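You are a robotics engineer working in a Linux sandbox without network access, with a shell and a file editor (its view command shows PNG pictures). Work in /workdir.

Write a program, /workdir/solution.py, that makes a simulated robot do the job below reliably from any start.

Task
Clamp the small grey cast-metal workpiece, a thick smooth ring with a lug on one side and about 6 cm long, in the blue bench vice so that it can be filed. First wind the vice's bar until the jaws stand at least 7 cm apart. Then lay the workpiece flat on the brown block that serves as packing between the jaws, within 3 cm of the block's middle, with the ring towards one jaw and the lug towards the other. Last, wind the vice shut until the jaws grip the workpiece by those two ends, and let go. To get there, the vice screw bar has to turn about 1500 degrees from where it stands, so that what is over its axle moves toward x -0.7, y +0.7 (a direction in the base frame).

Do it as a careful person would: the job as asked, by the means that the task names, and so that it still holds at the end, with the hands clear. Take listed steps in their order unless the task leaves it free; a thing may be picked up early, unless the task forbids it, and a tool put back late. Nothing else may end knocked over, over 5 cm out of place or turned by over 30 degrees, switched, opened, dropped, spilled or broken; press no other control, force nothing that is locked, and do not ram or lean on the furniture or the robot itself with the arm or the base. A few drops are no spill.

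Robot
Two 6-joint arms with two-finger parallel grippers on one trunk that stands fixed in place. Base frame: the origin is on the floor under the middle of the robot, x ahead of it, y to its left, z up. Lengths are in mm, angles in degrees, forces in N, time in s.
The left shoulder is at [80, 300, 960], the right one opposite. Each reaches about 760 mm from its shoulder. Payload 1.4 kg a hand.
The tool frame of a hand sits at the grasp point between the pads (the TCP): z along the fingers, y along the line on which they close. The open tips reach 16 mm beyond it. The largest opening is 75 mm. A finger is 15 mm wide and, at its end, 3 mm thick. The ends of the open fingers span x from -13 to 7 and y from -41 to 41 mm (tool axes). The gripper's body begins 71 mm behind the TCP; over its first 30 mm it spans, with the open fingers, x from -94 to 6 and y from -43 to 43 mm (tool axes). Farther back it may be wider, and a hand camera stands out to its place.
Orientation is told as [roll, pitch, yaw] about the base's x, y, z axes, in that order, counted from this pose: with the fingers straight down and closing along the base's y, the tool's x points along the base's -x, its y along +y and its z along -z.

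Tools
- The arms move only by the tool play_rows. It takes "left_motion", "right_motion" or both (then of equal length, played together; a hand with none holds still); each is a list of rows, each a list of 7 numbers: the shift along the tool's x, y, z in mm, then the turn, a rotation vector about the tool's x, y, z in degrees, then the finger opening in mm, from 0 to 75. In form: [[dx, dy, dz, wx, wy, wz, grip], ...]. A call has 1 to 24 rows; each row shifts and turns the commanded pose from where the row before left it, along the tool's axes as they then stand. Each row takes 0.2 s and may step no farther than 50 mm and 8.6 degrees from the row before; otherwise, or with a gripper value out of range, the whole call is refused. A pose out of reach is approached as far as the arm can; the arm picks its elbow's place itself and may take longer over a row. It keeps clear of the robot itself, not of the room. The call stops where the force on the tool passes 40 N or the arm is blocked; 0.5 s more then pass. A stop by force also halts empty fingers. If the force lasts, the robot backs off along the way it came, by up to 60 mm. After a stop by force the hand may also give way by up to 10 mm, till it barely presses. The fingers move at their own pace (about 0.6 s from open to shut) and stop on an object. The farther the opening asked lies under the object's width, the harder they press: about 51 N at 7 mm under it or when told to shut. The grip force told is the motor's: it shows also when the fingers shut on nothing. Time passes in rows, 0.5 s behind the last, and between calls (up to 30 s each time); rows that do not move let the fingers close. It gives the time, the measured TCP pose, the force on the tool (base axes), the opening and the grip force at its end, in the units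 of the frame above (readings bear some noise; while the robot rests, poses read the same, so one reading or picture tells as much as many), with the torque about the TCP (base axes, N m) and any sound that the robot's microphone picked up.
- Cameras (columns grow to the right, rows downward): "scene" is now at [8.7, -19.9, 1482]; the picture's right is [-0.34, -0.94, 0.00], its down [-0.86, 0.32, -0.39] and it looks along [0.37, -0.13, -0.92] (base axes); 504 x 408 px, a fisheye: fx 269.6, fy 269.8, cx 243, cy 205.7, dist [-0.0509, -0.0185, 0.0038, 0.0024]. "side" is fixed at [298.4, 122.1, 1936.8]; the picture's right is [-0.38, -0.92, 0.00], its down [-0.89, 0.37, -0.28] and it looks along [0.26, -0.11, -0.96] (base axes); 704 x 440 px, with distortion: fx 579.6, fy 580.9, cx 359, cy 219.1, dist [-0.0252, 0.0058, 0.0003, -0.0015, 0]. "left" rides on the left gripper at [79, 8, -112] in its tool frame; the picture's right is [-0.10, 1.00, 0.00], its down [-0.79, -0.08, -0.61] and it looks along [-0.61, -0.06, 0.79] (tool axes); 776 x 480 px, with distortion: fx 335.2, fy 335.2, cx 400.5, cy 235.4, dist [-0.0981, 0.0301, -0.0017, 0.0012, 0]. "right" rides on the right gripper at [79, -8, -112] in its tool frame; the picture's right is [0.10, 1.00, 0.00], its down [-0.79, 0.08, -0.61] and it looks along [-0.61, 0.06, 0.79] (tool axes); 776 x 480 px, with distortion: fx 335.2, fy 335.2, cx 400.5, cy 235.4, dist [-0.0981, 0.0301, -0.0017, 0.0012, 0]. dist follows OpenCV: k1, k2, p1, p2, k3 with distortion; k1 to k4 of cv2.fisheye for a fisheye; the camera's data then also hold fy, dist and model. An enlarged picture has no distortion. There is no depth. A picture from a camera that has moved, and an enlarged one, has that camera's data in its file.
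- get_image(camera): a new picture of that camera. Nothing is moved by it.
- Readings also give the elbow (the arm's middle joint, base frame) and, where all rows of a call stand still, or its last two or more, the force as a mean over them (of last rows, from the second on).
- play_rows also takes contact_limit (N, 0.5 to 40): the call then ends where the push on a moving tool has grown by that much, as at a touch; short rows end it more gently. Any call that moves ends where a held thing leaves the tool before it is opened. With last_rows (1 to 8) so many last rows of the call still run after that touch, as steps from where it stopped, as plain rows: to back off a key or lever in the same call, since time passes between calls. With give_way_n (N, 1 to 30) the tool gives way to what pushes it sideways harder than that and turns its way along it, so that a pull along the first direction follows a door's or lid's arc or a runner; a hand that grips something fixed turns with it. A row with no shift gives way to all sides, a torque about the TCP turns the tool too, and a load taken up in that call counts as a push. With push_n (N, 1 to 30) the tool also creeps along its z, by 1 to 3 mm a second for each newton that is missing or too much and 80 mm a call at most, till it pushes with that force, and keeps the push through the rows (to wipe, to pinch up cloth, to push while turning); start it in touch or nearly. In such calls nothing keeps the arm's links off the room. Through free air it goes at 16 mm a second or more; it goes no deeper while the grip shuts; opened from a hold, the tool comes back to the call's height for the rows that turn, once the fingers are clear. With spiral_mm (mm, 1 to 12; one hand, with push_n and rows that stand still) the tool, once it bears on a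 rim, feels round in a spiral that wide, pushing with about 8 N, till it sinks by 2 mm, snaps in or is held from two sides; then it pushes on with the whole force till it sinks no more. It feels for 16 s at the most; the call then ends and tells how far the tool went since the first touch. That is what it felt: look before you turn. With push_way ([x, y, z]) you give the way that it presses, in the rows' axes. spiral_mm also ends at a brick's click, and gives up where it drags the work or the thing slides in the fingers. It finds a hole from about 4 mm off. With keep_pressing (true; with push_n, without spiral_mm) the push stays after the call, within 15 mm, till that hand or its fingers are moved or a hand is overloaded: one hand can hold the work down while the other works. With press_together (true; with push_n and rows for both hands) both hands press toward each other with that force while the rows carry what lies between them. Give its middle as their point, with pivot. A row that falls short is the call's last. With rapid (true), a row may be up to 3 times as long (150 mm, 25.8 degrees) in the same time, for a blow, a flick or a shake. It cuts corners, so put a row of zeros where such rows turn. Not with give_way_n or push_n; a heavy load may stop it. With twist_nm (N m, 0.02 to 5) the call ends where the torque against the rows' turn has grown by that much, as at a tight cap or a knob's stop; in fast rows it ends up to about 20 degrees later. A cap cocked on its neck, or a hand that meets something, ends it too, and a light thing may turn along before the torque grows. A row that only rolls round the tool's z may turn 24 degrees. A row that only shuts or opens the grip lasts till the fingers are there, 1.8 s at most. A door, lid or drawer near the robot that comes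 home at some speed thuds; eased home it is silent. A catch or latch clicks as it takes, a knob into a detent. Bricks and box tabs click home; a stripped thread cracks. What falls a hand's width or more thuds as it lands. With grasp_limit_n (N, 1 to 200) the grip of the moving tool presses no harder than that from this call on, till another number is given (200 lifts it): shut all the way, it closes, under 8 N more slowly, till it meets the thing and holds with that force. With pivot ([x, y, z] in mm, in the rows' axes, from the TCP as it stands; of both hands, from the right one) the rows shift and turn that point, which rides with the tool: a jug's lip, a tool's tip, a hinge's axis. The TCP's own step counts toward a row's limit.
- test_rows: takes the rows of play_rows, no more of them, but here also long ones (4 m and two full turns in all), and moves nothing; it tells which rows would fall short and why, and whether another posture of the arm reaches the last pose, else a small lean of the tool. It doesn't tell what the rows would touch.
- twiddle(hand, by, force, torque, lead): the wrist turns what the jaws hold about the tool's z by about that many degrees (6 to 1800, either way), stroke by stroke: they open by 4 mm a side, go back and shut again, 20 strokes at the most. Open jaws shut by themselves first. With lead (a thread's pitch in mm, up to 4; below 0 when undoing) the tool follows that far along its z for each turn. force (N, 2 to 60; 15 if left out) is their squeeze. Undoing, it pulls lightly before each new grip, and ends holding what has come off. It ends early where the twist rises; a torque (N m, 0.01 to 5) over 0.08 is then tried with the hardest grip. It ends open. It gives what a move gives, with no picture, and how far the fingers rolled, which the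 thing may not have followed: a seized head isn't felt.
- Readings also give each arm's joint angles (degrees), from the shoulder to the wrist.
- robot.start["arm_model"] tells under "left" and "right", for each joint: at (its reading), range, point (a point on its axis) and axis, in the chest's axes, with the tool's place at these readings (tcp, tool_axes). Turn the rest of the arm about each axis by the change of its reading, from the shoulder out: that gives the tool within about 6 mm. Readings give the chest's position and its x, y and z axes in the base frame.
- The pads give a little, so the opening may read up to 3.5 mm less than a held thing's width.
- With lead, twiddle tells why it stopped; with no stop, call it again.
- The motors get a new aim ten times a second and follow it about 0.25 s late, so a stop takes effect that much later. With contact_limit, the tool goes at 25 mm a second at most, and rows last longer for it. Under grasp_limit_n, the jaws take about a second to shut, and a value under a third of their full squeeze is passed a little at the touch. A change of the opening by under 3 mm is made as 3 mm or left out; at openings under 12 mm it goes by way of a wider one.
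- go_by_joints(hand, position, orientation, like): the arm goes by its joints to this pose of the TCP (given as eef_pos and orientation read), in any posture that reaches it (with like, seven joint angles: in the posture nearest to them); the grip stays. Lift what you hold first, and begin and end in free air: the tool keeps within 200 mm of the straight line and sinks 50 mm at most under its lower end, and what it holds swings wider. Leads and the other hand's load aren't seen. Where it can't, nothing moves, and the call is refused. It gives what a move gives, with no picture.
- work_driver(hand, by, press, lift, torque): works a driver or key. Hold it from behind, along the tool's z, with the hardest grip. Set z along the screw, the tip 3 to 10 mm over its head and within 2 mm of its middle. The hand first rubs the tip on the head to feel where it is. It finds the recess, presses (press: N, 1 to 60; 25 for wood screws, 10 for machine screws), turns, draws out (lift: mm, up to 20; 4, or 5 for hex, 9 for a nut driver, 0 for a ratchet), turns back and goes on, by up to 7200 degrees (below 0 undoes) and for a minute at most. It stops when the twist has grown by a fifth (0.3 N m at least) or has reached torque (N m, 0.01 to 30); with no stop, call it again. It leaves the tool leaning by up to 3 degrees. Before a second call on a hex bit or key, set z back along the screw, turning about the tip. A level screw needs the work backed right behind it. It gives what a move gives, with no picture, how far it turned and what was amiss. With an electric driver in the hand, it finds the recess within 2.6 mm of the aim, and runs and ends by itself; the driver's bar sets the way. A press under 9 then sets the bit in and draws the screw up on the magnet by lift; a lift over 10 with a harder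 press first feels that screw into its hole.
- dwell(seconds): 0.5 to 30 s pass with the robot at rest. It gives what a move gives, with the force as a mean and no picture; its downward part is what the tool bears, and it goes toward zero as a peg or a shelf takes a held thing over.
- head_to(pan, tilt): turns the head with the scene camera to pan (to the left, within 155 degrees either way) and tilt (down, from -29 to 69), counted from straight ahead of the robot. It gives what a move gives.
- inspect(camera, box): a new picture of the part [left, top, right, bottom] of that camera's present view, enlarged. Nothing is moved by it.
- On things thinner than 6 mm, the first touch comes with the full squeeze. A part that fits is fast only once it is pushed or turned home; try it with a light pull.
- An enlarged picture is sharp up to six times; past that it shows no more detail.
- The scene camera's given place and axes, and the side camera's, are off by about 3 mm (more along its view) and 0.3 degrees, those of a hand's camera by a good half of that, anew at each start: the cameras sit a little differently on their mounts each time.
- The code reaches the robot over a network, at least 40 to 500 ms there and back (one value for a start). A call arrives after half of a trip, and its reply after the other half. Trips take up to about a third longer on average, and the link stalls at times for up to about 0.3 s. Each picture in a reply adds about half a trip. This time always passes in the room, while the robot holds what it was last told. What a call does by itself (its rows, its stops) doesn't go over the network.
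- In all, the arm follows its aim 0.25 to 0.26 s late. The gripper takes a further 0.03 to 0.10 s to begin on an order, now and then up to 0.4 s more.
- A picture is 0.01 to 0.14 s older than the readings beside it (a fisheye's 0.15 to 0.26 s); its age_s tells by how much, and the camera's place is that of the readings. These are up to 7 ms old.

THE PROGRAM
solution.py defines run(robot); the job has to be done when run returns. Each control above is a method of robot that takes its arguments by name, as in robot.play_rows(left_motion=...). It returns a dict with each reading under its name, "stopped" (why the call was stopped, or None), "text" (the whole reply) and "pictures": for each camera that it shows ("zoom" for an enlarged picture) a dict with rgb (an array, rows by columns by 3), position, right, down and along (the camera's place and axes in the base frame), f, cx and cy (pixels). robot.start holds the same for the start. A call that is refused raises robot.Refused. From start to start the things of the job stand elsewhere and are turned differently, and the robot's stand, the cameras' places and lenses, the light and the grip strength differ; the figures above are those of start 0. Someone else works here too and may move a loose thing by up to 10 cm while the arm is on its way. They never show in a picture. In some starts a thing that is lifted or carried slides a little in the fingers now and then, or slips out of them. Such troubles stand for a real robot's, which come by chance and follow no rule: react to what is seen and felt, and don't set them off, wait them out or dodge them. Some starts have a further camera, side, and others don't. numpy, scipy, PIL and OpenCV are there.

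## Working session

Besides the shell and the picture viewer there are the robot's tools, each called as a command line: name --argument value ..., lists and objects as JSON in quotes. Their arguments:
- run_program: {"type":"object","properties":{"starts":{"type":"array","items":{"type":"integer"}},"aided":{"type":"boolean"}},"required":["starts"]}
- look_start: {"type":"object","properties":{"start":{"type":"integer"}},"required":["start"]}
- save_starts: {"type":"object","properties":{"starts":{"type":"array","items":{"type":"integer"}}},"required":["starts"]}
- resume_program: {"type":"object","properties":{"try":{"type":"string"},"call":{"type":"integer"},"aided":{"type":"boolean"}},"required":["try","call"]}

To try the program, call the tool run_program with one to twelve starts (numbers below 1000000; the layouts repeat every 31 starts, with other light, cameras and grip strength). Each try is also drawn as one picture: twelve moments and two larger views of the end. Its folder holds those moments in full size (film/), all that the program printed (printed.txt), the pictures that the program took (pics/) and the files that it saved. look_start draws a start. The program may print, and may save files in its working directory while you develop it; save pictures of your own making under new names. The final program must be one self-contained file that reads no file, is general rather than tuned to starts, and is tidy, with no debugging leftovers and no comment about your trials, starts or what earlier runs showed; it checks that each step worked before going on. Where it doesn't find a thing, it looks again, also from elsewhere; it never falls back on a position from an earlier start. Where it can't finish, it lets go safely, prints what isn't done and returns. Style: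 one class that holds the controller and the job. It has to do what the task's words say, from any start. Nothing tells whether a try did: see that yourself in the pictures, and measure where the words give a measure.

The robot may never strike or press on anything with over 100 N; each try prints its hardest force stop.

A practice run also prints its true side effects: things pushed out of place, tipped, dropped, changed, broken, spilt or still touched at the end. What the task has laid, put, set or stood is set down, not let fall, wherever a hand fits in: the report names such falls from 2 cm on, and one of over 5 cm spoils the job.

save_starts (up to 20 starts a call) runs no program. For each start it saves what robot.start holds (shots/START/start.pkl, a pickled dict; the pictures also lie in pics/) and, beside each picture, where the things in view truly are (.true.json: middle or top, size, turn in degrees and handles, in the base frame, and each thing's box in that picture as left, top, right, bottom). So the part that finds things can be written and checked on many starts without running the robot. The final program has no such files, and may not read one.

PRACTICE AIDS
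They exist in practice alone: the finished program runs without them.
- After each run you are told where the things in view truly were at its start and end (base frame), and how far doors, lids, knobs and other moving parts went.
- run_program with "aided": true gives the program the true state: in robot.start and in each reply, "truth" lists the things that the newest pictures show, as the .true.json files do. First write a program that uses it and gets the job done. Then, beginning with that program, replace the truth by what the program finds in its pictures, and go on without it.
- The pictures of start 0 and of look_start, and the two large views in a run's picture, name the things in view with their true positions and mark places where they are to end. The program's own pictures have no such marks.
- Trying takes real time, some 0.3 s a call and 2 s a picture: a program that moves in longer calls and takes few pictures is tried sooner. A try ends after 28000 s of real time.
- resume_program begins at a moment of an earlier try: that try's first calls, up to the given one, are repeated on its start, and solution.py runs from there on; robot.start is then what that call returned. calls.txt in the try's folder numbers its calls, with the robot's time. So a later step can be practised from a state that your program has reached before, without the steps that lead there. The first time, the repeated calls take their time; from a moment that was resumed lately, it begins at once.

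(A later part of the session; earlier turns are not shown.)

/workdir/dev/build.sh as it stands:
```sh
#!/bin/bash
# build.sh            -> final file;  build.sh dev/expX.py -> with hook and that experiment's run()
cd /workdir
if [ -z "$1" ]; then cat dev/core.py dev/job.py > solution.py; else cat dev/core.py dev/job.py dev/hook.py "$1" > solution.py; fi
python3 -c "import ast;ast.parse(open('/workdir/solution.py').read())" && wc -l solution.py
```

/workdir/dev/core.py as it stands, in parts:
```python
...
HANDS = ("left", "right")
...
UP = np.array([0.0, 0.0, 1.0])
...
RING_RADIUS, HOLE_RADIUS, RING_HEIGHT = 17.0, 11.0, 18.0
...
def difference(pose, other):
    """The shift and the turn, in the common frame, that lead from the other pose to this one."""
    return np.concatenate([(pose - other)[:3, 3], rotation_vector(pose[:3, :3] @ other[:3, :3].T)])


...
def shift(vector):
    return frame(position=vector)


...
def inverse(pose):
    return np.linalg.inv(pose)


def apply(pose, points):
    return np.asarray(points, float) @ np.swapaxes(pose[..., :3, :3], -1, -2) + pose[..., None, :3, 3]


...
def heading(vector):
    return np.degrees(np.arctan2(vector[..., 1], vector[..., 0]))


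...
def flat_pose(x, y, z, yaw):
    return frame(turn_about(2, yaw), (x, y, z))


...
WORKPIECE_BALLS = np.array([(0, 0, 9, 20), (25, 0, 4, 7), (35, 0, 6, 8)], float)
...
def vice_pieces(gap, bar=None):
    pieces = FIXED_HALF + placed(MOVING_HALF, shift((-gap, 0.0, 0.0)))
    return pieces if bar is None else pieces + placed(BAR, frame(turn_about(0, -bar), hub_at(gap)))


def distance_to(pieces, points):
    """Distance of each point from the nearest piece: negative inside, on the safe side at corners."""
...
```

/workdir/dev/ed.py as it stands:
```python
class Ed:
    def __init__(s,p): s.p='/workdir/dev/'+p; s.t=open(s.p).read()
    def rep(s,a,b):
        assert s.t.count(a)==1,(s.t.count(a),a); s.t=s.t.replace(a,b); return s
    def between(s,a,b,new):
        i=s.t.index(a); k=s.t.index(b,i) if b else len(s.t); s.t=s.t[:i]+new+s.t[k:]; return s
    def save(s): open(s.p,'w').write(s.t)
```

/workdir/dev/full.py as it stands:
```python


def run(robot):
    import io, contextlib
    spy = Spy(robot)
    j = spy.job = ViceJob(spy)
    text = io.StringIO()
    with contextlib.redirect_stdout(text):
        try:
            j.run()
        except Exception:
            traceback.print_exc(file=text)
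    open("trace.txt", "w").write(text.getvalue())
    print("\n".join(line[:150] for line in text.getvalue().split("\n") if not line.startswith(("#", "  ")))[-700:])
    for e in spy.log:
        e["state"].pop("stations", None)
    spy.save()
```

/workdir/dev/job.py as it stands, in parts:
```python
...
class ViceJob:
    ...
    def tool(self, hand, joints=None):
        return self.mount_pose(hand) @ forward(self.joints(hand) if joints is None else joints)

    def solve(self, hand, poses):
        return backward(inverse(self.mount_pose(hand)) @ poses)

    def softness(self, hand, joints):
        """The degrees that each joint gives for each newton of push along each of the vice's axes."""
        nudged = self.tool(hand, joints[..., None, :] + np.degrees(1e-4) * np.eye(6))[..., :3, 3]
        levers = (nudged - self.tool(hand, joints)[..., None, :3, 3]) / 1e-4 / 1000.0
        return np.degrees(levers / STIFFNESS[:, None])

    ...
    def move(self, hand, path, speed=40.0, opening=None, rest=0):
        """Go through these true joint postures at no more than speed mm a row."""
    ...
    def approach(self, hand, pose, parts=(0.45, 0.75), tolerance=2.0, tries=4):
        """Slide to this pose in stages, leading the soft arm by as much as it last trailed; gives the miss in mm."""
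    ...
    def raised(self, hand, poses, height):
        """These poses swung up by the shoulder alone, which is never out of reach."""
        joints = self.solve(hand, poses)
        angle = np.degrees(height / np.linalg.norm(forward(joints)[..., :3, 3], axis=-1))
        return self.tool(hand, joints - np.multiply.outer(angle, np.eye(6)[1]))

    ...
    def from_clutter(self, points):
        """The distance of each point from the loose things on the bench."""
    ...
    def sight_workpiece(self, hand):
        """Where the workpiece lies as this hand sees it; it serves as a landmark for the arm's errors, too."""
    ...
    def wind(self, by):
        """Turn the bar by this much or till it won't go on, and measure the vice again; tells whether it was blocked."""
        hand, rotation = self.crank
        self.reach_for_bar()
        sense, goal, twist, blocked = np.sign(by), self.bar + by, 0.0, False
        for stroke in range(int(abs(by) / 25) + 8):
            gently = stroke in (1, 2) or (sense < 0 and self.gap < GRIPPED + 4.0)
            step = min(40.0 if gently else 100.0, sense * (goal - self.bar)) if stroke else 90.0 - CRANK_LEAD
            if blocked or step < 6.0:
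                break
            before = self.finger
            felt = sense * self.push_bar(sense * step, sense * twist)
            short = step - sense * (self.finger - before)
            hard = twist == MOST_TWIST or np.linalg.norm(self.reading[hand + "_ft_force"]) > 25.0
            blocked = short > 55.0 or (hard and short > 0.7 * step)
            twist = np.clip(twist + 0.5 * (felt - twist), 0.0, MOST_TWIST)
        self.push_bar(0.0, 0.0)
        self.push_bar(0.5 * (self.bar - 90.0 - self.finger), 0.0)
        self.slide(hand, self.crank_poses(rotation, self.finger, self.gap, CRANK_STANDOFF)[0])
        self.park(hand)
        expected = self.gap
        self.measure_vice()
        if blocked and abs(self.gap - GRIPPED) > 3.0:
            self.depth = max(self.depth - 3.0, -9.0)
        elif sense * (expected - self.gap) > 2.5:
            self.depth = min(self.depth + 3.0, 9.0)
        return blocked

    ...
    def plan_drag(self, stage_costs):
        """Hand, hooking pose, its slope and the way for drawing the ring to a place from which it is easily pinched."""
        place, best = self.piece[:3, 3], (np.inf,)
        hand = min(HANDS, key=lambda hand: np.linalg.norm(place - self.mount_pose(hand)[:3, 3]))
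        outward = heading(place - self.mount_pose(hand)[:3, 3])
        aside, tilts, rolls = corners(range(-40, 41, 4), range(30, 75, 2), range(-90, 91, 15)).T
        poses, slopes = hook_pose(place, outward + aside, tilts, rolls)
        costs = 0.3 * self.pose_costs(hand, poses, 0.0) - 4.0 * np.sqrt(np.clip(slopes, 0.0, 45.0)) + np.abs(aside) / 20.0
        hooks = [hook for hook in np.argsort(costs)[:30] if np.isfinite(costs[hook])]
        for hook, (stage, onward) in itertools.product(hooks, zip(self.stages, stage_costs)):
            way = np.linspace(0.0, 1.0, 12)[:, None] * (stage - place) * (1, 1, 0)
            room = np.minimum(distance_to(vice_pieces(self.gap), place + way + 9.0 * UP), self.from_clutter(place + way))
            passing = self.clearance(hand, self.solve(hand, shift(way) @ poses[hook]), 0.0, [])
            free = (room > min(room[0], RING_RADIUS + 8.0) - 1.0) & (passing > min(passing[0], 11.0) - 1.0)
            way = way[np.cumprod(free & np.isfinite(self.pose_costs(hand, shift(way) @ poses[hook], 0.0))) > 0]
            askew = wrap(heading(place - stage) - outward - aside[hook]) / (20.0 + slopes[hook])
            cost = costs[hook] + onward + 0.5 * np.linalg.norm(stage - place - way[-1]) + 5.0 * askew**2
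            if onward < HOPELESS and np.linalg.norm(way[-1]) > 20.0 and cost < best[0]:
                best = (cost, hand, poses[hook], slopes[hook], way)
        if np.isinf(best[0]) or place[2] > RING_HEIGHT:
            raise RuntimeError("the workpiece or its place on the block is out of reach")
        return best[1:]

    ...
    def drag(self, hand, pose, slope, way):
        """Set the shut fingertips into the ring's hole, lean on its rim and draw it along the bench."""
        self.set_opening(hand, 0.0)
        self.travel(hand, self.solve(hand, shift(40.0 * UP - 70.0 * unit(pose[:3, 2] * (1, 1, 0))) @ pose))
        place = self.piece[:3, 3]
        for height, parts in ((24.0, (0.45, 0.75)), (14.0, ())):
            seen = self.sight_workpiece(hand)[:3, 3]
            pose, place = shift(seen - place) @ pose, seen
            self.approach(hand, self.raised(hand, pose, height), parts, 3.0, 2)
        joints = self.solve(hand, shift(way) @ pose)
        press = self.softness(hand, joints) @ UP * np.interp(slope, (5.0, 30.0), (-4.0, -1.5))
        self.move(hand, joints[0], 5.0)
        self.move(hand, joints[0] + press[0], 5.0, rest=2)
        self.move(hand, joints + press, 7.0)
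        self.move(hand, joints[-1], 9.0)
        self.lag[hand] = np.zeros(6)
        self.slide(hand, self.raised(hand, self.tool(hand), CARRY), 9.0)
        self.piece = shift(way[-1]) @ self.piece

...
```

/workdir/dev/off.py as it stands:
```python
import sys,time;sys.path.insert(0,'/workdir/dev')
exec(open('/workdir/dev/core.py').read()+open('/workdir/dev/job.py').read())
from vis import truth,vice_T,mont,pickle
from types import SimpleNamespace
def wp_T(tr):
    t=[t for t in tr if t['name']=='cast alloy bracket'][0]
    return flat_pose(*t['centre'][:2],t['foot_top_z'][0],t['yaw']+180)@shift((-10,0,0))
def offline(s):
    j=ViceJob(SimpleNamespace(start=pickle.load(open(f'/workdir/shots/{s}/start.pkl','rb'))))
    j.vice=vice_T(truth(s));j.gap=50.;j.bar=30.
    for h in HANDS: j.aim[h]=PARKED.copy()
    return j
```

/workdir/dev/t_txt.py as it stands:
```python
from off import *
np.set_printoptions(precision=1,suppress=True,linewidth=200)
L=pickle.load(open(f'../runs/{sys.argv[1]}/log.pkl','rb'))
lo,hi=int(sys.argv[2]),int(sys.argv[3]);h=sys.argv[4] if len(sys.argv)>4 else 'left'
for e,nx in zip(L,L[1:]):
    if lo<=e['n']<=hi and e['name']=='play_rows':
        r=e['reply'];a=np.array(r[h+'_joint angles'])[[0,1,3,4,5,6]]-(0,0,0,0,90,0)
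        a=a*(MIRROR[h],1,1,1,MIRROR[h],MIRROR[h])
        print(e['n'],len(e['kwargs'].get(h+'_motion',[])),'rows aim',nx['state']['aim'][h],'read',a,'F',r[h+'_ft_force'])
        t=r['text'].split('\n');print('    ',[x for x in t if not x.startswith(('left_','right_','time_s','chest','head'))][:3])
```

```bash
cd /workdir/dev && grep -v "push_bar\|sight_vice\|hand fit" ../runs/021_start16/trace.txt | cut -c1-200 | sed -n 4,32p; grep "push_bar\|STOP" ../runs/021_start13/trace.txt | tail -22 | cut -c1-150
```

```text
#46 t=80 measure_vice: 77.0, 81.0, [4491.3, 74.9]
#47 t=80 find_workpiece: [118.5, 233. , 0. , 92.5, 0. ], true, [116.3, 233. , 0. , 91. , 18. , 0. ]
#48 t=80 plan_move: inf, l [118.5 233. 0. ] az93 t10 l4, l [-48.5 0. 92. ] az0 t10 l4, 0.0
   track: ring 1.00 lug 0.59 [-0.7 -3.9  3.6  0.3 -0.  -0.9]
#51 t=94 sight_workpiece: [116.5, 230.3, 1.5, 91.7, 0. ], true, [116.3, 233. , 0. , 91. , 18. , 0. ], [-0.7, 0.2, 0.6, -4.5, -0.9, -0.8, -2.4, 1.8, 1.2]
#55 t=100 approach: [-1.1, -3.1, -1.6, -0. , 0.3, -0.2], push, [ 1.3, -0.5, -0.8], true, [116.3, 233. , 0. , 91. , 18. , 0. ]
   track: ring 0.94 lug 0.63 [-2.7  1.3  2.3  0.2  0.1  0.1]
#56 t=100 sight_workpiece: [116.7, 233.4, 0.8, 92.4, 0. ], true, [116.3, 233. , 0. , 91. , 18. , 0. ], [-1.2, 0.3, 1.2, -4.7, 0.1, -1.2, -1. , -0.4, 1.1]
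#58 t=103 approach: [ 0.6, 2.5, -2.7, 0.1, 0.4, -0. ], push, [-1.6, 0.9, 1.6], true, [121.3, 237. , 0. , 91. , 18. , 0. ]
#63 t=113 drag: left, 32, [-80.5, -67. , -0. ], [ 38. , 166. , 0. , 92.5, 0. ], true, [121.3, 237. , 0. , 91. , 18. , 0. ]
#65 t=116 find_workpiece: [123.2, 237.8, 0. , 91.7, 0. ], true, [121.3, 237. , 0. , 91. , 18. , 0. ]
#66 t=116 plan_move: inf, l [123.2 237.8 0. ] az92 t10 l4, l [-48.5 0. 92. ] az0 t10 l4, 0.0
   track: ring 1.00 lug 0.59 [ 0.9 -8.7  2.8  0.1 -0.2 -0.7]
#69 t=129 sight_workpiece: [121.9, 231.7, 1.3, 91.1, 0. ], true, [121.3, 237. , 0. , 91. , 18. , 0. ], [-1.1, 0.3, 1. , -5.8, -1.5, -1.3, -2.2, 1.9, -0.1]
#73 t=136 approach: [ -1.7, -0.7, -10.2, 0.1, 0.9, -0.4], push, [-1.4, 0.2, 0.6], true, [121.3, 237. , 0. , 91. , 18. , 0. ]
   track: ring 0.87 lug 0.51 [-1.1  7.6 -0.1 -0.  -0.2  0.6]
#74 t=136 sight_workpiece: [124.9, 242.4, -0.2, 92.1, 0. ], true, [121.3, 237. , 0. , 91. , 18. , 0. ], [-1.6, 0.4, 2. , -6.2, -0.7, -1.7, 0.3, -2.6, -0.3]
#76 t=139 approach: [ 0.6, -0.3, 3.9, -0.1, -0.3, -0.1], push, [-1.8, 0.8, 1. ], true, [123.8, 242. , 0. , 88. , 18. , 0. ]
#81 t=149 drag: left, 32, [-85.2, -71.8, -0. ], [ 38. , 166. , 0. , 91.7, 0. ], true, [ 41.1, 196.2, 0. , 78. , 18. , 0. ]
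#83 t=152 find_workpiece: [ 42.9, 196.4, 0. , 78.8, 0. ], true, [ 41.1, 196.2, 0. , 78. , 18. , 0. ]
#84 t=152 plan_move: 54.0, l [ 42.9 196.4 0. ] az-61 t55 l4, l [ 38. 166. 0.] az10 t59 l4, 150.0
   track: ring 0.97 lug 0.59 [ 0.5 -0.1 -1.3 -0.1  0.  -0.1]
#86 t=161 sight_workpiece: [ 43.4, 196.3, -0.8, 78.7, 0. ], true, [ 41.1, 196.2, 0. , 78. , 18. , 0. ], [-0.6, -0.2, 1.8, -5.2, 0.4, -2. , -3.2, 5.9, 0.8]
#89 t=167 approach: [-0.2, 0.7, -1.5, 0.1, -0. , 0.2], push, [ 0.3, -0.2, -1.2], true, [ 41.1, 196.2, 0. , 78. , 18. , 0. ]
#91 t=170 pick_up: 32.8, [ 46.5, 194.2, 32.1, 78.6, 2.5], true, [ 38.4, 193.2, 30. , 80. , 19. , 3. ]
#94 t=175 approach: [-0.5, -1. , -0.2, 0.1, 0.2, -0.1], push, [ 1.2, 0.2, -0.4], true, [ 30. , 159.3, 37. , 152. , 27. , 7. ]
#97 t=179 approach: [ 0.7, 0.3, 0.8, -0. , -0.1, 0.3], push, [ 0.7, -0.1, -0.6], true, [ 28.1, 161.5, -1. , 153. , 24. , 5. ]
#99 t=183 put_down: [ 38.7, 166.3, 0. , 150.3, 0. ], true, [ 26.9, 160.2, 0. , 151. , 18. , 0. ]
#101 t=186 find_workpiece: [ 28.5, 159.8, -0. , 151.7, 0. ], true, [ 26.9, 160.2, 0. , 151. , 18. , 0. ]
#75 t=125 push_bar: by -100 ff -0.14 felt -0.18 finger -201 bar -38 gap 75.4 R 49 x 0.9, [4374.9, 72.9], [ 9.9, 4.9, -2.6]
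#76 t=128 push_bar: by -100 ff -0.16 felt -0.25 finger -282 bar -119 gap 74.1 R 55 x -2.9, [4298.2, 71.6], [-1.9, -0.9, 4.4]
#77 t=130 push_bar: by -100 ff -0.20 felt -0.27 finger -374 bar -211 gap 72.5 R 41 x -2.8, [4196.6, 69.9], [-8.7, -7.8, 3.6]
#78 t=132 push_bar: by -100 ff -0.24 felt -0.27 finger -478 bar -315 gap 70.8 R 68 x -2.6, [4100.2, 68.3], [ 4.7, 0.6, -4.2]
#79 t=134 push_bar: by -100 ff -0.26 felt -0.14 finger -591 bar -428 gap 68.9 R 70 x -3.3, [3991.6, 66.5], [ 3.3, 3.3, -0.2]
#80 t=136 push_bar: by -100 ff -0.20 felt -0.34 finger -683 bar -520 gap 67.4 R 61 x -0.9, [3893.5, 64.9], [-3.5, -3.8, 4.2]
#81 t=139 push_bar: by -100 ff -0.27 felt -0.19 finger -791 bar -628 gap 65.6 R 90 x 3.7, [3795.8, 63.3], [ 3.9, -0.2, -2.1]
#82 t=141 push_bar: by -100 ff -0.23 felt -0.04 finger -907 bar -744 gap 63.6 R 88 x -12.4, [3718.4, 62.0], [ 1.1, 0.5, -0. ]
#83 t=142 push_bar: by -40 ff -0.13 felt -0.01 finger -955 bar -792 gap 62.8 R 76 x -5.7, [3718.4, 62.0], [ 7.4, 2. , -1.3]
#84 t=143 push_bar: by -40 ff -0.07 felt 0.02 finger -1000 bar -837 gap 62.1 R 67 x 0.7, [3718.4, 62.0], [ 1.2, 0.3, -0.2]
#85 t=145 push_bar: by -40 ff -0.03 felt -0.29 finger -1034 bar -871 gap 61.5 R 68 x 1.2, [3717.5, 62.0], [-12.2, -3.7, 2.3]
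#86 t=146 push_bar: by -40 ff -0.16 felt -0.35 finger -1069 bar -906 gap 60.9 R 62 x 1.7, [3682.9, 61.4], [-9.1, -5.1, 3.2]
#87 t=147 push_bar: by -40 ff -0.25 felt -0.12 finger -1123 bar -960 gap 60.0 R 67 x 4.7, [3631.0, 60.5], [-7.9, -4.5, 2.3]
#88 t=149 push_bar: by -40 ff -0.18 felt -0.13 finger -1164 bar -1001 gap 59.4 R 76 x 2.4, [3598.7, 60.0], [-0. , -0.5, -1.6]
#89 t=150 push_bar: by -40 ff -0.16 felt -0.27 finger -1198 bar -1035 gap 58.8 R 68 x 0.2, [3561.0, 59.4], [ 5.3, 2. , -3.5]
#90 t=151 push_bar: by -40 ff -0.21 felt -0.63 finger -1224 bar -1061 gap 58.4 R 65 x -1.3, [3536.2, 58.9], [20.1, 6.8, -7. ]
  #91 STOP stopped in row 6 (right hand): the force on the tool passed its limit at 42 N (the readings are from after the stop); the commanded pose is
#104 t=175 push_bar: by -73 ff -0.00 felt -0.06 finger -138 bar 22 gap 61.5 R 63 x -0.7, [3532.5, 58.9], [ 3.8, 0.7, -0.6]
#105 t=176 push_bar: by -40 ff -0.03 felt -0.61 finger -147 bar 16 gap 61.4 R 67 x 1.0, [3532.4, 58.9], [24.4, 7.3, -5.6]
#106 t=178 push_bar: by -40 ff -0.32 felt -1.03 finger -150 bar 13 gap 61.3 R 65 x 0.5, [3531.2, 58.9], [33.9, 13. , -9.2]
#107 t=179 push_bar: by 0 ff 0.00 felt -0.15 finger -145 bar 13 gap 61.3 R 67 x 1.4, [3531.1, 58.9], [ 1.5, 1.8, -1.3]
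#108 t=180 push_bar: by 34 ff 0.00 felt -0.01 finger -116 bar 13 gap 61.3 R 64 x -0.9, [3531.1, 58.9], [-1.4, 0.1, -0.2]
```

```bash
cd /workdir/dev && OMP_NUM_THREADS=1 python3 - <<'E'
from off import *
import glob
np.set_printoptions(precision=0,suppress=True,linewidth=200)
for f in sorted(glob.glob('../runs/021*/log.pkl')+glob.glob('../runs/019_start2[2-7]/log.pkl')):
    L=pickle.load(open(f,'rb'))
    F=np.array([max(np.linalg.norm(e['reply'][h+'_ft_force']) for h in HANDS) for e in L if e['name']=='play_rows'])
    print(f[8:20],np.sort(F)[-8:])
L=pickle.load(open('../runs/021_start13/log.pkl','rb'))
for e in L:
    if e['name']=='go_by_joints': print(e['n'],e['kwargs'],e['reply'][e['kwargs']['hand']+'_eef_pos'],e['reply'][e['kwargs']['hand']+'_orientation'],e['reply']['time_s'],L[e['n']-2]['reply']['time_s'])
E
python3 t_txt.py 021_start13 86 100 right | cut -c1-170 | grep -v "^ *\["
```

```text
019_start22/ [11. 12. 12. 17. 21. 21. 22. 29.]
019_start24/ [16. 16. 16. 19. 20. 21. 24. 28.]
019_start25/ [16. 16. 17. 17. 20. 26. 31. 33.]
019_start26/ [13. 14. 15. 15. 17. 22. 30. 31.]
019_start27/ [17. 17. 17. 18. 19. 26. 28. 32.]
021_start13/ [ 9.  9. 10. 10. 17. 20. 22. 35.]
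021_start14/ [14. 15. 16. 17. 17. 20. 24. 29.]
021_start16/ [17. 17. 18. 18. 19. 19. 21. 26.]
021_start20/ [15. 16. 17. 18. 19. 21. 23. 28.]
021_start28/ [13. 14. 14. 16. 17. 21. 21. 26.]
021_start30/ [17. 17. 18. 18. 19. 21. 21. 28.]
3 {'hand': 'left', 'position': [170.12398418422399, 479.86919455308293, 1087.7745594740416], 'orientation': [0.0, -35.0, 58.5], 'like': [-58.4, -30.2, 0.0, 105.5, 70.4, 90.0, -0.1]} [168.7, 477.4, 1085.4] [0.0, -34.3, 58.4] 5.4 4.6
6 {'hand': 'right', 'position': [270.8542879259667, -299.26362763007126, 1087.7745594740416], 'orientation': [1.2424041724466862e-17, -34.99999999999999, 0.19999999999999998], 'like': [0.4, -30.3, 0.0, 105.5, 69.8, 89.7, 0.1]} [270.7, -298.2, 1085.5] [0.4, -34.7, 0.1] 10.1 9.3
94 {'hand': 'right', 'position': [256.4278255472055, -295.8665507933273, 1084.5536030600565], 'orientation': [3.6362979656053707, -31.130808754447976, -4.955183252497306], 'like': [0.7, -24.0, 0.0, 99.7, 74.7, 89.1, 2.2]} [256.8, -294.9, 1086.8] [3.2, -31.5, -4.1] 161.4 160.6
86 4 rows aim [ 53.1  43.4  89.6 -32.8 -18.  -90.4] read [ 54.7  45.1  89.7 -30.8 -20.4 -89.9] F [-0.3, 4.9, -2.3]
87 4 rows aim [ 47.6  44.   92.1 -32.5 -19.9 -90.9] read [ 49.1  45.1  91.7 -31.6 -22.7 -90.7] F [-0.6, 4.6, -2.4]
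88 4 rows aim [ 45.   51.4  94.6 -36.1 -26.1 -91. ] read [ 45.5  49.8  93.8 -38.  -26.5 -91.4] F [0.8, 0.7, 3.6]
89 3 rows aim [ 47.2  58.2  93.6 -41.7 -27.1 -90.8] read [ 46.9  56.3  93.5 -44.9 -26.4 -91.3] F [-4.4, -3.8, 5.5]
90 3 rows aim [ 51.7  62.7  91.3 -44.  -25.7 -90. ] read [ 49.4  60.1  92.5 -48.6 -24.2 -90.9] F [-6.6, -17.1, 8.8]
91 6 rows aim [ 50.6  61.   92.4 -52.3 -20.3 -90.6] read [ 50.6  61.   92.4 -52.3 -20.3 -90.6] F [2.5, 1.5, -0.5]
92 8 rows aim [ 48.   47.2 111.5 -57.4 -22.9 -91. ] read [ 48.   47.9 110.4 -54.1 -24.5 -90.9] F [0.0, 1.5, -0.8]
93 22 rows aim [ -0.9 -29.7 104.2  74.2  -1.5   3.5] read [  0.7 -24.   99.7  74.7  -0.9   2.2] F [0.6, -0.7, -1.3]
96 2 rows aim [ -0.9 -29.7 104.2  74.2  -1.5   3.5] read [ -0.6 -29.6 103.8  74.3  -1.2   3.3] F [0.0, 1.1, 2.8]
97 23 rows aim [ 49.2  53.1 107.4 -55.8 -25.5 -91. ] read [ 49.2  52.9 107.5 -55.  -25.5 -90.8] F [-2.2, -4.0, 3.5]
99 4 rows aim [ 49.1  37.  107.1 -39.7 -26.7 -90.8] read [ 48.8  38.3 107.4 -40.1 -26.7 -91.1] F [-0.9, -1.5, -2.2]
```

```bash
cd /workdir/dev && OMP_NUM_THREADS=1 python3 - <<'E'
import glob,re,numpy as np
np.set_printoptions(precision=1,suppress=True,linewidth=200)
for f in sorted(glob.glob('../runs/01[6-9]*/trace.txt')+glob.glob('../runs/02*/trace.txt')):
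    out=[]
    for l in open(f):
        if ' put_down:' in l or ' pick_up:' in l:
            a=[np.array(eval(x)) for x in re.findall(r'\[.*?\]',l)]
            if len(a)<2: continue
            d=a[1][:4]-a[0][:4];d[3]=(d[3]+180)%360-180
            out.append(('pick' if 'pick' in l else 'put')+l.split()[0]+str(d.round().astype(int)).replace('  ',' '))
    print(f[8:19],' '.join(out))
E
```

```text
016_start0/ pick#53[-6 -2 -2 5] put#62[-1 2 0 4] pick#72[-1 -2 -5 -1] put#81[-2 0 0 -1]
016_start10 pick#50[-4 4 -4 0] put#60[-7 8 0 1] pick#94[-2 2 -6 24] put#102[ 0 2 0 25] pick#114[-3 0 -5 0] put#122[-2 4 0 1] pick#135[ -2  0 -5 -10] put#143[ -2  2  0 -10]
016_start11 pick#50[-2 -1 -3 0] put#59[-1 -2 0 -1] pick#69[ 0 -2 -4 -1] put#78[-2 -1 0 -1]
016_start12 pick#52[-4 -2 -2 0] put#61[-2 0 0 -1] pick#71[ -2  0 -3 167] put#87[ -3 -2  0 167] pick#99[ 0  1 -5 143] put#107[ -1 -7  0 142] pick#119[  0  0  -2 -169] put#134[ -1  2  0 -173] pick#145[-2 1 -3 4] put#153[-1 -1 0 3]
016_start3/ pick#50[-3 1 -3 -1] put#58[-1 -1 0 0] pick#68[-1 2 -3 -3] put#78[ 1 0 0 -3]
016_start7/ pick#52[-1 0 -3 -5] put#60[-3 1 0 -4] pick#71[-5 4 1 0] put#79[-3 7 0 -4]
016_start8/ pick#50[-2 3 -1 11] put#58[3 0 0 8] pick#68[ 0 0 -2 -3] put#76[ 2 1 0 -2]
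016_start9/ pick#53[-2 0 0 -1] put#61[ 0 2 0 -1] pick#71[ -3  0 -5 159] put#89[ -5 -3  0 153] pick#101[ -1 -2 -4 161] put#109[ -3 -5  0 158] pick#119[-2 0 -2 0] put#128[0 0 0 0] pick#141[ -1  0 -2 156] put#159[ 0 -2  0 153] pick#173[ 1 -2 -4 -22] put#182[ 0  2  0 -21] pick#192[ 0 -2 -2 0] put#201[ 0 -1 0 0]
017_start17 pick#220[2 6 0 4] put#228[-1 4 0 16] pick#239[-5 -6 -5 -3] put#248[-7 -2 0 -9]
017_start21 
017_start23 
017_start4/ 
017_start5/ 
018_start17 
018_start21 pick#94[-2 -2 -2 1] put#102[ 1 -2 0 1] pick#114[-1 -1 0 0] put#122[-2 0 0 0]
018_start23 pick#73[ 0 -2 -3 0] put#81[ 2 -2 0 1]
018_start4/ pick#86[-1 -1 -4 -3] put#94[ 1 -2 0 -4]
018_start5/ pick#92[ 1 -3 -3 -3] put#102[ 2 -4 0 -3] pick#112[-2 -2 -4 -2] put#121[-2 -2 0 -3]
019_start14 pick#55[ 0 1 -4 0] put#65[ 0 -2 0 1] pick#75[ 0 0 -3 0] put#83[0 2 0 0]
019_start15 pick#53[ 1 -4 -2 -5] put#63[ 2 -2 0 -5]
019_start16 
019_start17 pick#76[-2 0 -4 1] put#84[ 0 -1 0 1] pick#97[-4 -7 -3 -4] put#105[-10 -17  0 -8]
019_start18 pick#54[ 0 -4 -4 0] put#62[ 3 -2 0 11] pick#72[-3 -3 -2 -1] put#82[-6 1 0 0]
019_start19 pick#55[-1 2 -6 0] put#63[-2 0 0 1]
019_start20 pick#67[ 2 0 -3 -7] put#76[ 1 -4 0 -7]
019_start22 pick#68[-1 -1 -4 0] put#76[ 0 -1 0 0]
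019_start24 pick#55[ 0 -4 -1 -6] put#63[-1 -9 0 -6] pick#76[-1 6 -4 3] put#84[-3 4 0 1]
019_start25 pick#78[ 0 1 -2 -2] put#87[-2 0 0 -2]
019_start26 pick#55[ 2 1 -3 -1] put#64[ 3 5 0 11] pick#74[ 0 0 -2 -1] put#82[ 0 1 0 -3]
019_start27 pick#51[ 1 -1 -3 -8] put#59[ 1 -1 0 -7] pick#70[-2 -3 -3 -2] put#78[-7 -3 0 -1]
021_start13 pick#53[-2 -1 -3 1] put#62[ 3 -1 0 1]
021_start14 pick#54[-1 1 -2 2] put#62[-1 0 0 2] pick#72[-3 2 -3 1] put#80[-2 0 0 1]
021_start16 pick#91[-8 -1 -2 1] put#99[-12 -6  0  1] pick#112[-1 1 -1 2] put#120[-4 -1 0 -4]
021_start20 pick#74[ 0 -1 -2 0] put#82[-1 -1 0 -1]
021_start28 pick#52[ 1 1 -2 5] put#61[1 1 0 4] pick#71[-3 0 -3 0] put#80[-2 0 0 1]
021_start30 pick#54[ 1 -1 -4 8] put#62[ 3 -1 0 10] pick#76[ 0 -2 -1 0] put#84[ 0 -4 0 -2]
```

```bash
cd /workdir/dev && cat > mk_held.py <<'E'
from off import *
import glob
S=[]
for f in sorted(glob.glob('../runs/01[6-9]*/log.pkl')+glob.glob('../runs/02*/log.pkl')):
    L=pickle.load(open(f,'rb'));T={}
    for k,e in enumerate(L):
        for t in e['reply'].get('truth') or []: T[t['name']]=t
        if e['name']=='get_image' and e['kwargs']['camera'] in HANDS and e['state']['held'][e['kwargs']['camera']] is not None:
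            b=T['vice screw bar'];a=-np.array(b['axis'])
            V=flat_pose(*(np.array(b['pivot'])+(58+b['now']/60)*a)[:2],868,heading(a))
            t=T['cast alloy bracket'];fresh=any(x['name']=='cast alloy bracket' for x in e['reply'].get('truth') or [])
            S.append(dict(run=f[8:19],n=e['n'],e=e,after=L[k+1]['state'],centre=apply(inverse(V),[t['centre']])[0],yaw=t['yaw']+180-heading(a),tilt=t['tilt'],fresh=fresh,t=t))
pickle.dump(S,open('held.pkl','wb'));print(len(S),sum(s['fresh'] for s in S));print(S[0]['t'])
ims=[]
for s in S[::8][:9]:
    im=s['e']['reply']['pictures'][s['e']['kwargs']['camera']]['rgb'][80:330,230:570]
    ims.append(cv2.resize(im,None,fx=1.3,fy=1.3))
cv2.imwrite('../v/held.png',np.vstack([np.hstack(ims[k:k+3]) for k in (0,3,6)])[...,::-1])
E
OMP_NUM_THREADS=1 python3 mk_held.py
```

```text
65 65
{'name': 'cast alloy bracket', 'centre': [569.0, 214.0, 929.0], 'size': [62.0, 34.0, 18.0], 'yaw': 69.0, 'tilt': 5, 'foot_top_z': [917.0, 940.0]}
```

View /workdir/v/held.png

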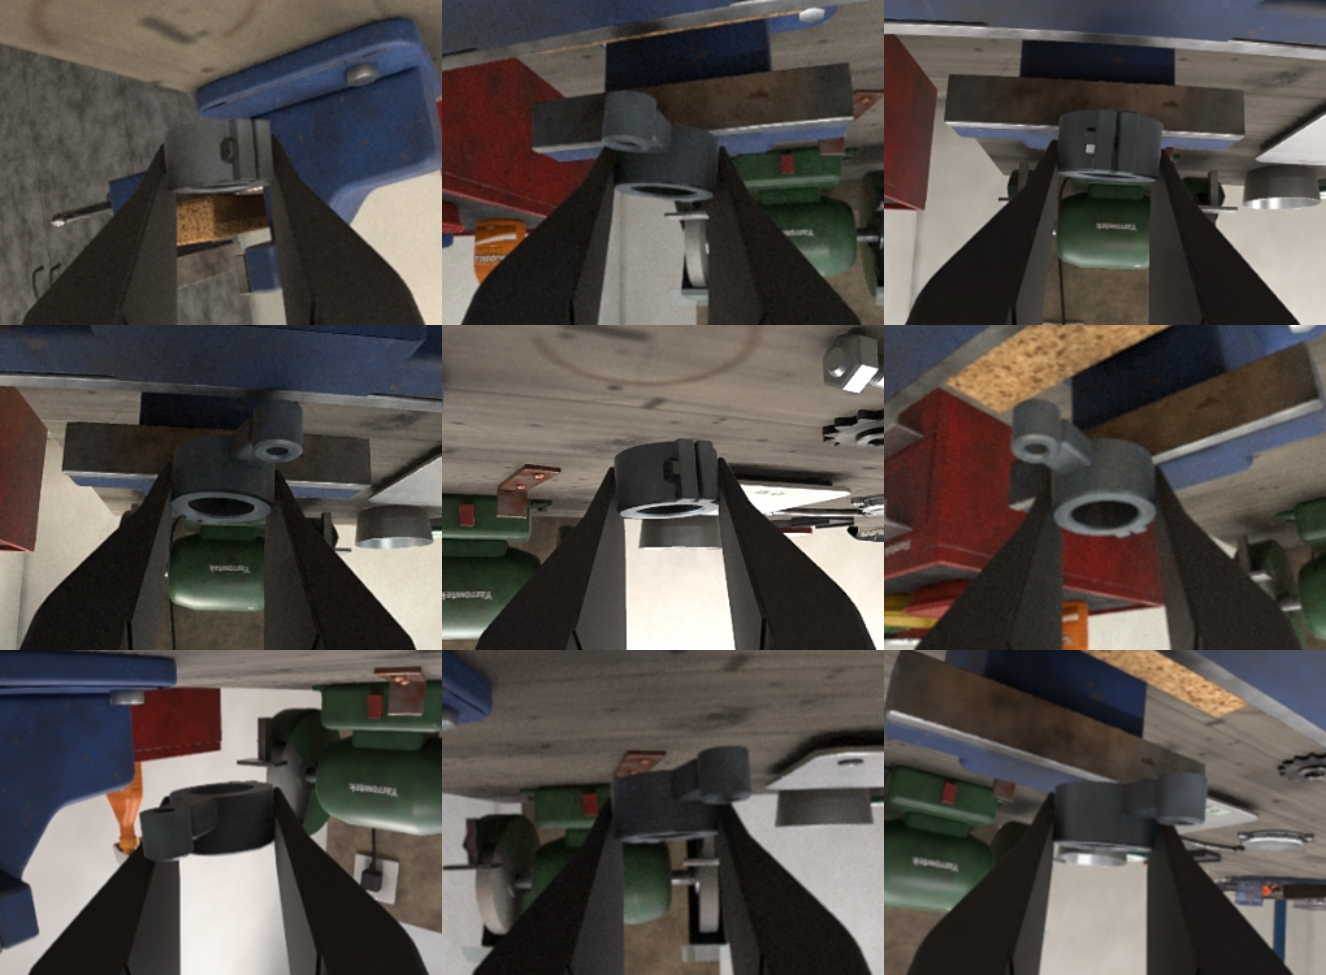

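```bash
cd /workdir/runs && grep -H "Trouble" 01[3-9]*/trace.txt 02*/trace.txt | grep -v "force on the tool" | cut -c1-150 | sort | uniq -c; for r in 019_start20 019_start22 019_start25 016_start10 021_start20; do echo $r; grep "plan_move\|drag\|find_work" $r/trace.txt | cut -c1-140 | head -5; done
```

```text
      1 016_start10/trace.txt:Trouble while laying the workpiece on the block: the fingers did not get round the ring
      2 016_start12/trace.txt:Trouble while laying the workpiece on the block: the workpiece did not go down onto its place
      2 016_start9/trace.txt:Trouble while laying the workpiece on the block: the workpiece did not go down onto its place
019_start20
#44 t=75 find_workpiece: [ 40.1, 130.4, 0. , -116. , 0. ], true, [ 39.4, 130.1, 0. , -115. , 18. , 0. ]
#45 t=75 plan_move: inf, l [ 40.1 130.4 0. ] az-116 t10 l4, l [-48.6 0. 92. ] az0 t10 l4, 0.0
#56 t=99 drag: right, 36, [-18.1, 75.6, -0. ], [ 22., 206., 0., -116., 0.], true, [ 32.8, 186.9, 0. , -117. , 18. , 0. ]
#58 t=103 find_workpiece: [ 33.9, 187.2, 0. , -117.3, 0. ], true, [ 32.8, 186.9, 0. , -117. , 18. , 0. ]
#59 t=103 plan_move: 36.0, r [ 33.9 187.2 0. ] az23 t50 l4, r [-28.6 -14. 92. ] az-40 t50 l9, 180.0
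019_start22
#58 t=90 find_workpiece: [ 86.6, 128.2, 0. , 142.3, 0. ], true, [ 85. , 128.7, 0. , 141. , 18. , 0. ]
#59 t=90 plan_move: 26.0, l [ 86.6 128.2 0. ] az-48 t50 l4, l [-28.3 14. 92. ] az-10 t50 l4, 180.0
#78 t=127 find_workpiece: [-27.1, 11.4, 92. , 179.7, 0. ], true, [-27.7, 12. , 92. , 180. , 18. , 0. ]
019_start25
#54 t=76 find_workpiece: [142.4, 217.9, 0. , -24.8, 0. ], true, [141.1, 218.1, 0. , -24. , 18. , 0. ]
#55 t=76 plan_move: inf, l [142.4 217.9 0. ] az-25 t10 l4, l [-48.3 0. 92. ] az0 t10 l4, 0.0
#66 t=99 drag: left, 34, [-68.4, -9.9, -0. ], [ 74. , 208. , 0. , -24.8, 0. ], true, [ 76.1, 211.1, 0. , -24. , 18. , 0. ]
#68 t=102 find_workpiece: [ 76.1, 210.9, 0. , -24.8, 0. ], true, [ 76.1, 211.1, 0. , -24. , 18. , 0. ]
#69 t=102 plan_move: 41.0, l [ 76.1 210.9 0. ] az-35 t50 l4, l [-48.3 14. 92. ] az-10 t50 l14, 0.0
016_start10
#42 t=66 find_workpiece: [ 61.3, 193.8, -0. , -172.2, 0. ], true, [ 59.1, 193.2, 0. , -173. , 18. , 0. ]
#43 t=66 plan_move: 27, r [ 61.3 193.8 -0. ] az8 t69 l4, r [-28.5 0. 92. ] az0 t57 l9, 180.0
#62 t=98 find_workpiece: [-32.5, 9.2, 92. , -43.1, 0. ], true, [ -33.9, 9.2, 92. , -179. , 18. , 0. ]
#63 t=98 plan_move: 49, r [-32.5 9.2 92. ] az-23 t45 l4, r [-48.5 -14. 92. ] az10 t38 l9, 350.0
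#83 t=139 find_workpiece: [-32.7, 9.9, 92. , 157.4, 0. ], true, [ -33.9, 9.2, 92. , -179. , 18. , 0. ]
021_start20
#46 t=79 find_workpiece: [ 40.1, 130.4, 0. , -115.9, 0. ], true, [ 39.4, 130.1, 0. , -115. , 18. , 0. ]
#47 t=79 plan_move: inf, l [ 40.1 130.4 0. ] az-116 t10 l4, l [-48.7 0. 92. ] az0 t10 l4, 0.0
#61 t=111 drag: right, 40, [-18.1, 75.6, -0. ], [ 22. , 206. , 0. , -115.9, 0. ], true, [ 33.5, 188. , 0. , -116. , 18. , 0. ]
#63 t=116 find_workpiece: [ 34.8, 188.1, 0. , -117. , 0. ], true, [ 33.5, 188. , 0. , -116. , 18. , 0. ]
#64 t=116 plan_move: 26.0, r [ 34.8 188.1 0. ] az33 t50 l4, r [-28.7 0. 92. ] az-30 t45 l4, 180.0
```

```bash
cd /workdir/dev && export OMP_NUM_THREADS=1 && python3 - <<'E'
from ed import Ed
e=Ed('job.py')
e.between("        for height, parts in ((24.0","        self.move(hand, joints[0] + press[0]",'''        for look in range(4):
            seen = self.sight_workpiece(hand)[:3, 3]
            pose, place = shift(seen - place) @ pose, seen
            over = self.raised(hand, pose, 24.0)
            if look == 3 or np.linalg.norm(difference(over, self.tool(hand))[:2]) < 3.0:
                break
            self.approach(hand, over, () if look else (0.45, 0.75), 3.0, 2)
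        joints = self.solve(hand, shift(way) @ pose)
        press = self.softness(hand, joints) @ UP * np.interp(slope, (5.0, 30.0), (-3.5, -1.5))
        self.move(hand, joints[0], 5.0)
        self.lag[hand][2] -= np.clip(difference(self.tool(hand), pose)[2], 0.0, 15.0)
''')
e.rep('''            room = np.minimum(distance_to(vice_pieces(self.gap), place + way + 9.0 * UP), self.from_clutter(place + way))
''','''            balls = apply(self.piece, WORKPIECE_BALLS[:, :3]) + way[:, None]
            room = np.minimum(distance_to(vice_pieces(self.gap), balls), self.from_clutter(balls)) - WORKPIECE_BALLS[:, 3]
''')
e.rep("free = (room > min(room[0], RING_RADIUS + 8.0) - 1.0) & ","free = (room > np.minimum(room[0], 5.0) - 1.0).all(1) & ")
e.rep("min(40.0 if gently","min(32.0 if gently")
e.rep("range(int(abs(by) / 25) + 8)","range(int(abs(by) / 25) + 10)")
e.save()
E
sed -n '/def drag/,/def pick_up/p' job.py; cat t_drag.py; cat t_plan.py | head -30
```

```text
    def drag(self, hand, pose, slope, way):
        """Set the shut fingertips into the ring's hole, lean on its rim and draw it along the bench."""
        self.set_opening(hand, 0.0)
        self.travel(hand, self.solve(hand, shift(40.0 * UP - 70.0 * unit(pose[:3, 2] * (1, 1, 0))) @ pose))
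        place = self.piece[:3, 3]
        for look in range(4):
            seen = self.sight_workpiece(hand)[:3, 3]
            pose, place = shift(seen - place) @ pose, seen
            over = self.raised(hand, pose, 24.0)
            if look == 3 or np.linalg.norm(difference(over, self.tool(hand))[:2]) < 3.0:
                break
            self.approach(hand, over, () if look else (0.45, 0.75), 3.0, 2)
        joints = self.solve(hand, shift(way) @ pose)
        press = self.softness(hand, joints) @ UP * np.interp(slope, (5.0, 30.0), (-3.5, -1.5))
        self.move(hand, joints[0], 5.0)
        self.lag[hand][2] -= np.clip(difference(self.tool(hand), pose)[2], 0.0, 15.0)
        self.move(hand, joints[0] + press[0], 5.0, rest=2)
        self.move(hand, joints + press, 7.0)
        self.move(hand, joints[-1], 9.0)
        self.lag[hand] = np.zeros(6)
        self.slide(hand, self.raised(hand, self.tool(hand), CARRY), 9.0)
        self.piece = shift(way[-1]) @ self.piece

    def pick_up(self, station):
from t_plan import *
np.set_printoptions(precision=1,suppress=True,linewidth=200)
for s in [int(a) for a in sys.argv[1:]] or (4,5,17,21,23):
    j=prepared(s)
    for k in range(3):
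        r=j.plan_move();print(s,j.piece[:3,3],'cost',r[3])
        if np.isfinite(r[3]): break
        t=time.time();hand,pose,slope,way=j.plan_drag(r[4])
        print('   ',hand,'az %.0f tilt %.0f'%(heading(pose[:3,2]),np.degrees(np.arccos(-pose[2,2]))),'x',pose[:3,0],'way',way[-1],'%.0f'%heading(-way[-1]),j.solve(hand,pose),j.clearance(hand,j.solve(hand,pose),0,j.fixtures()),'%.1fs'%(time.time()-t))
        j.piece=shift(way[-1])@j.piece
from off import *
np.set_printoptions(precision=0,suppress=True,linewidth=200)
L=pickle.load(open('/workdir/runs/008_start4/log.pkl','rb'));e=L[-1]
ref=offline(4);vars(ref).update({k:v for k,v in e['state'].items() if k in('vice','scene_to_vice','gap','bar')})
v=view_of(e['reply']['pictures']['zoom'])
def prepared(s,gap=77.):
    j=offline(s);j.wish=dict(j.aim);j.gap=gap;j.bar=90.
    j.look_at=lambda *a:(dict(v,hidden=v['hidden'].copy()),ref.scene_to_vice@camera_pose(v))
    j.piece=inverse(ref.vice)@wp_T(truth(4));j.survey_bench()
    j.piece=inverse(j.vice)@wp_T(truth(s));j.piece[2,3]=0
    return j
def show(st): return '%s %s az%.0f t%.0f l%.0f'%(st.hand[0],st.place,wrap(st.azimuth),st.tilt,st.lift)
if __name__=='__main__':
  for s in [int(a) for a in sys.argv[1:]] or range(31):
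    j=prepared(s);t=time.time();out=[]
    print(s,'yaw %.0f'%heading(j.piece[:3,0]),end=' ')
    for k in range(5):
        pick,put,yaw,cost,st=j.plan_move()
        if k==0: print('best stage',j.stages[st.argmin()],st.min().round(),'%.1fs'%(time.time()-t))
        if not np.isfinite(cost):
            print('    none')
            if k: break
            j.piece=flat_pose(*j.stages[st.argmin()],heading(j.piece[:3,0]));continue
        print('    %.0f:'%cost,show(pick),'->',show(put),'yaw',yaw)
        j.piece=flat_pose(*put.place,yaw)
        if put.place[2] and yaw%180==0: break
```

```bash
cd /workdir/dev && export OMP_NUM_THREADS=1 && sed -i 's/    for h in HANDS: j.aim\[h\]=PARKED.copy()/    for h in HANDS: j.aim[h]=PARKED.copy();j.reading[h+"_joint angles"]=[0,-30,0,105,70,90,0]/' off.py && (python3 t_drag.py 4 5 16 17 & python3 t_drag.py 20 21 23 25 > /tmp/b.txt; wait; cat /tmp/b.txt) && ./build.sh dev/full.py
```

```text
4 [215.7 163.4   0. ] cost inf
    left az -23 tilt 72 x [ 0.3  0.9 -0.2] way [-157.7   32.6    0. ] -12 [-17.6  83.3  22.9   1.9   5.5  76.8] 5.217245578765869 1.6s
4 [ 58. 196.   0.] cost 27.375956939519128
5 [175.7 208.8   0. ] cost inf
    left az 12 tilt 72 x [ 0.1 -1.  -0.2] way [-25.   -9.6   0. ] 21 [-14.4  83.2  22.6   4.2 -25.1 -83.7] 5.217245578765869 1.4s
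5 [150.7 199.2   0. ] cost inf
    left az -1 tilt 64 x [-0.2 -0.9 -0.4] way [-124.7    0.8    0. ] -0 [-12.1  78.5  23.   14.9 -10.  -64.9] 16.016144329171905 2.1s
5 [ 26. 200.   0.] cost 41.412626875059175
16 [118.2 233.    0. ] cost inf
    left az -4 tilt 56 x [-0.6  0.  -0.8] way [-60.2 -57.    0. ] 43 [-23.3  67.8  33.8  24.  -16.  -11.2] 16.254283905029297 2.4s
16 [ 58. 176.   0.] cost 48.3298411902757
17 [192.6 127.2   0. ] cost inf
    left az -40 tilt 46 x [-0.6 -0.8 -0. ] way [-90.6  82.8   0. ] -42 [ -5.1  69.   32.7  32.7  -7.  -96.8] 18.23817253112793 2.3s
17 [102. 210.   0.] cost 56.22726701582585
20 [ 41.2 130.1   0. ] cost inf
    right az 0 tilt 48 x [-0.7 -0.  -0.7] way [-19.2  73.9   0. ] -75 [28.7 55.2 52.4 28.2 20.8 20. ] 10.905502319335938 2.7s
20 [ 22. 204.   0.] cost 24.2575561980412
21 [171.9 218.8   0. ] cost inf
    left az -13 tilt 52 x [-0.6  0.1 -0.8] way [-95.9  -8.8   0. ] 5 [-17.8  67.6  31.7  28.7  -3.8  -3. ] 7.405032899452202 2.4s
21 [ 76. 210.   0.] cost 39.519650612848324
23 [ 98.9 102.8   0. ] cost inf
    left az -31 tilt 50 x [-0.6  0.3 -0.8] way [-52.9  91.2   0. ] -60 [-16.5  63.7  38.   29.2  10.9   9.3] 16.195388793945312 2.6s
23 [ 46. 194.   0.] cost 23.641701250348103
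25 [142.9 218.1   0. ] cost 44.8469058328354
1653 solution.py
```

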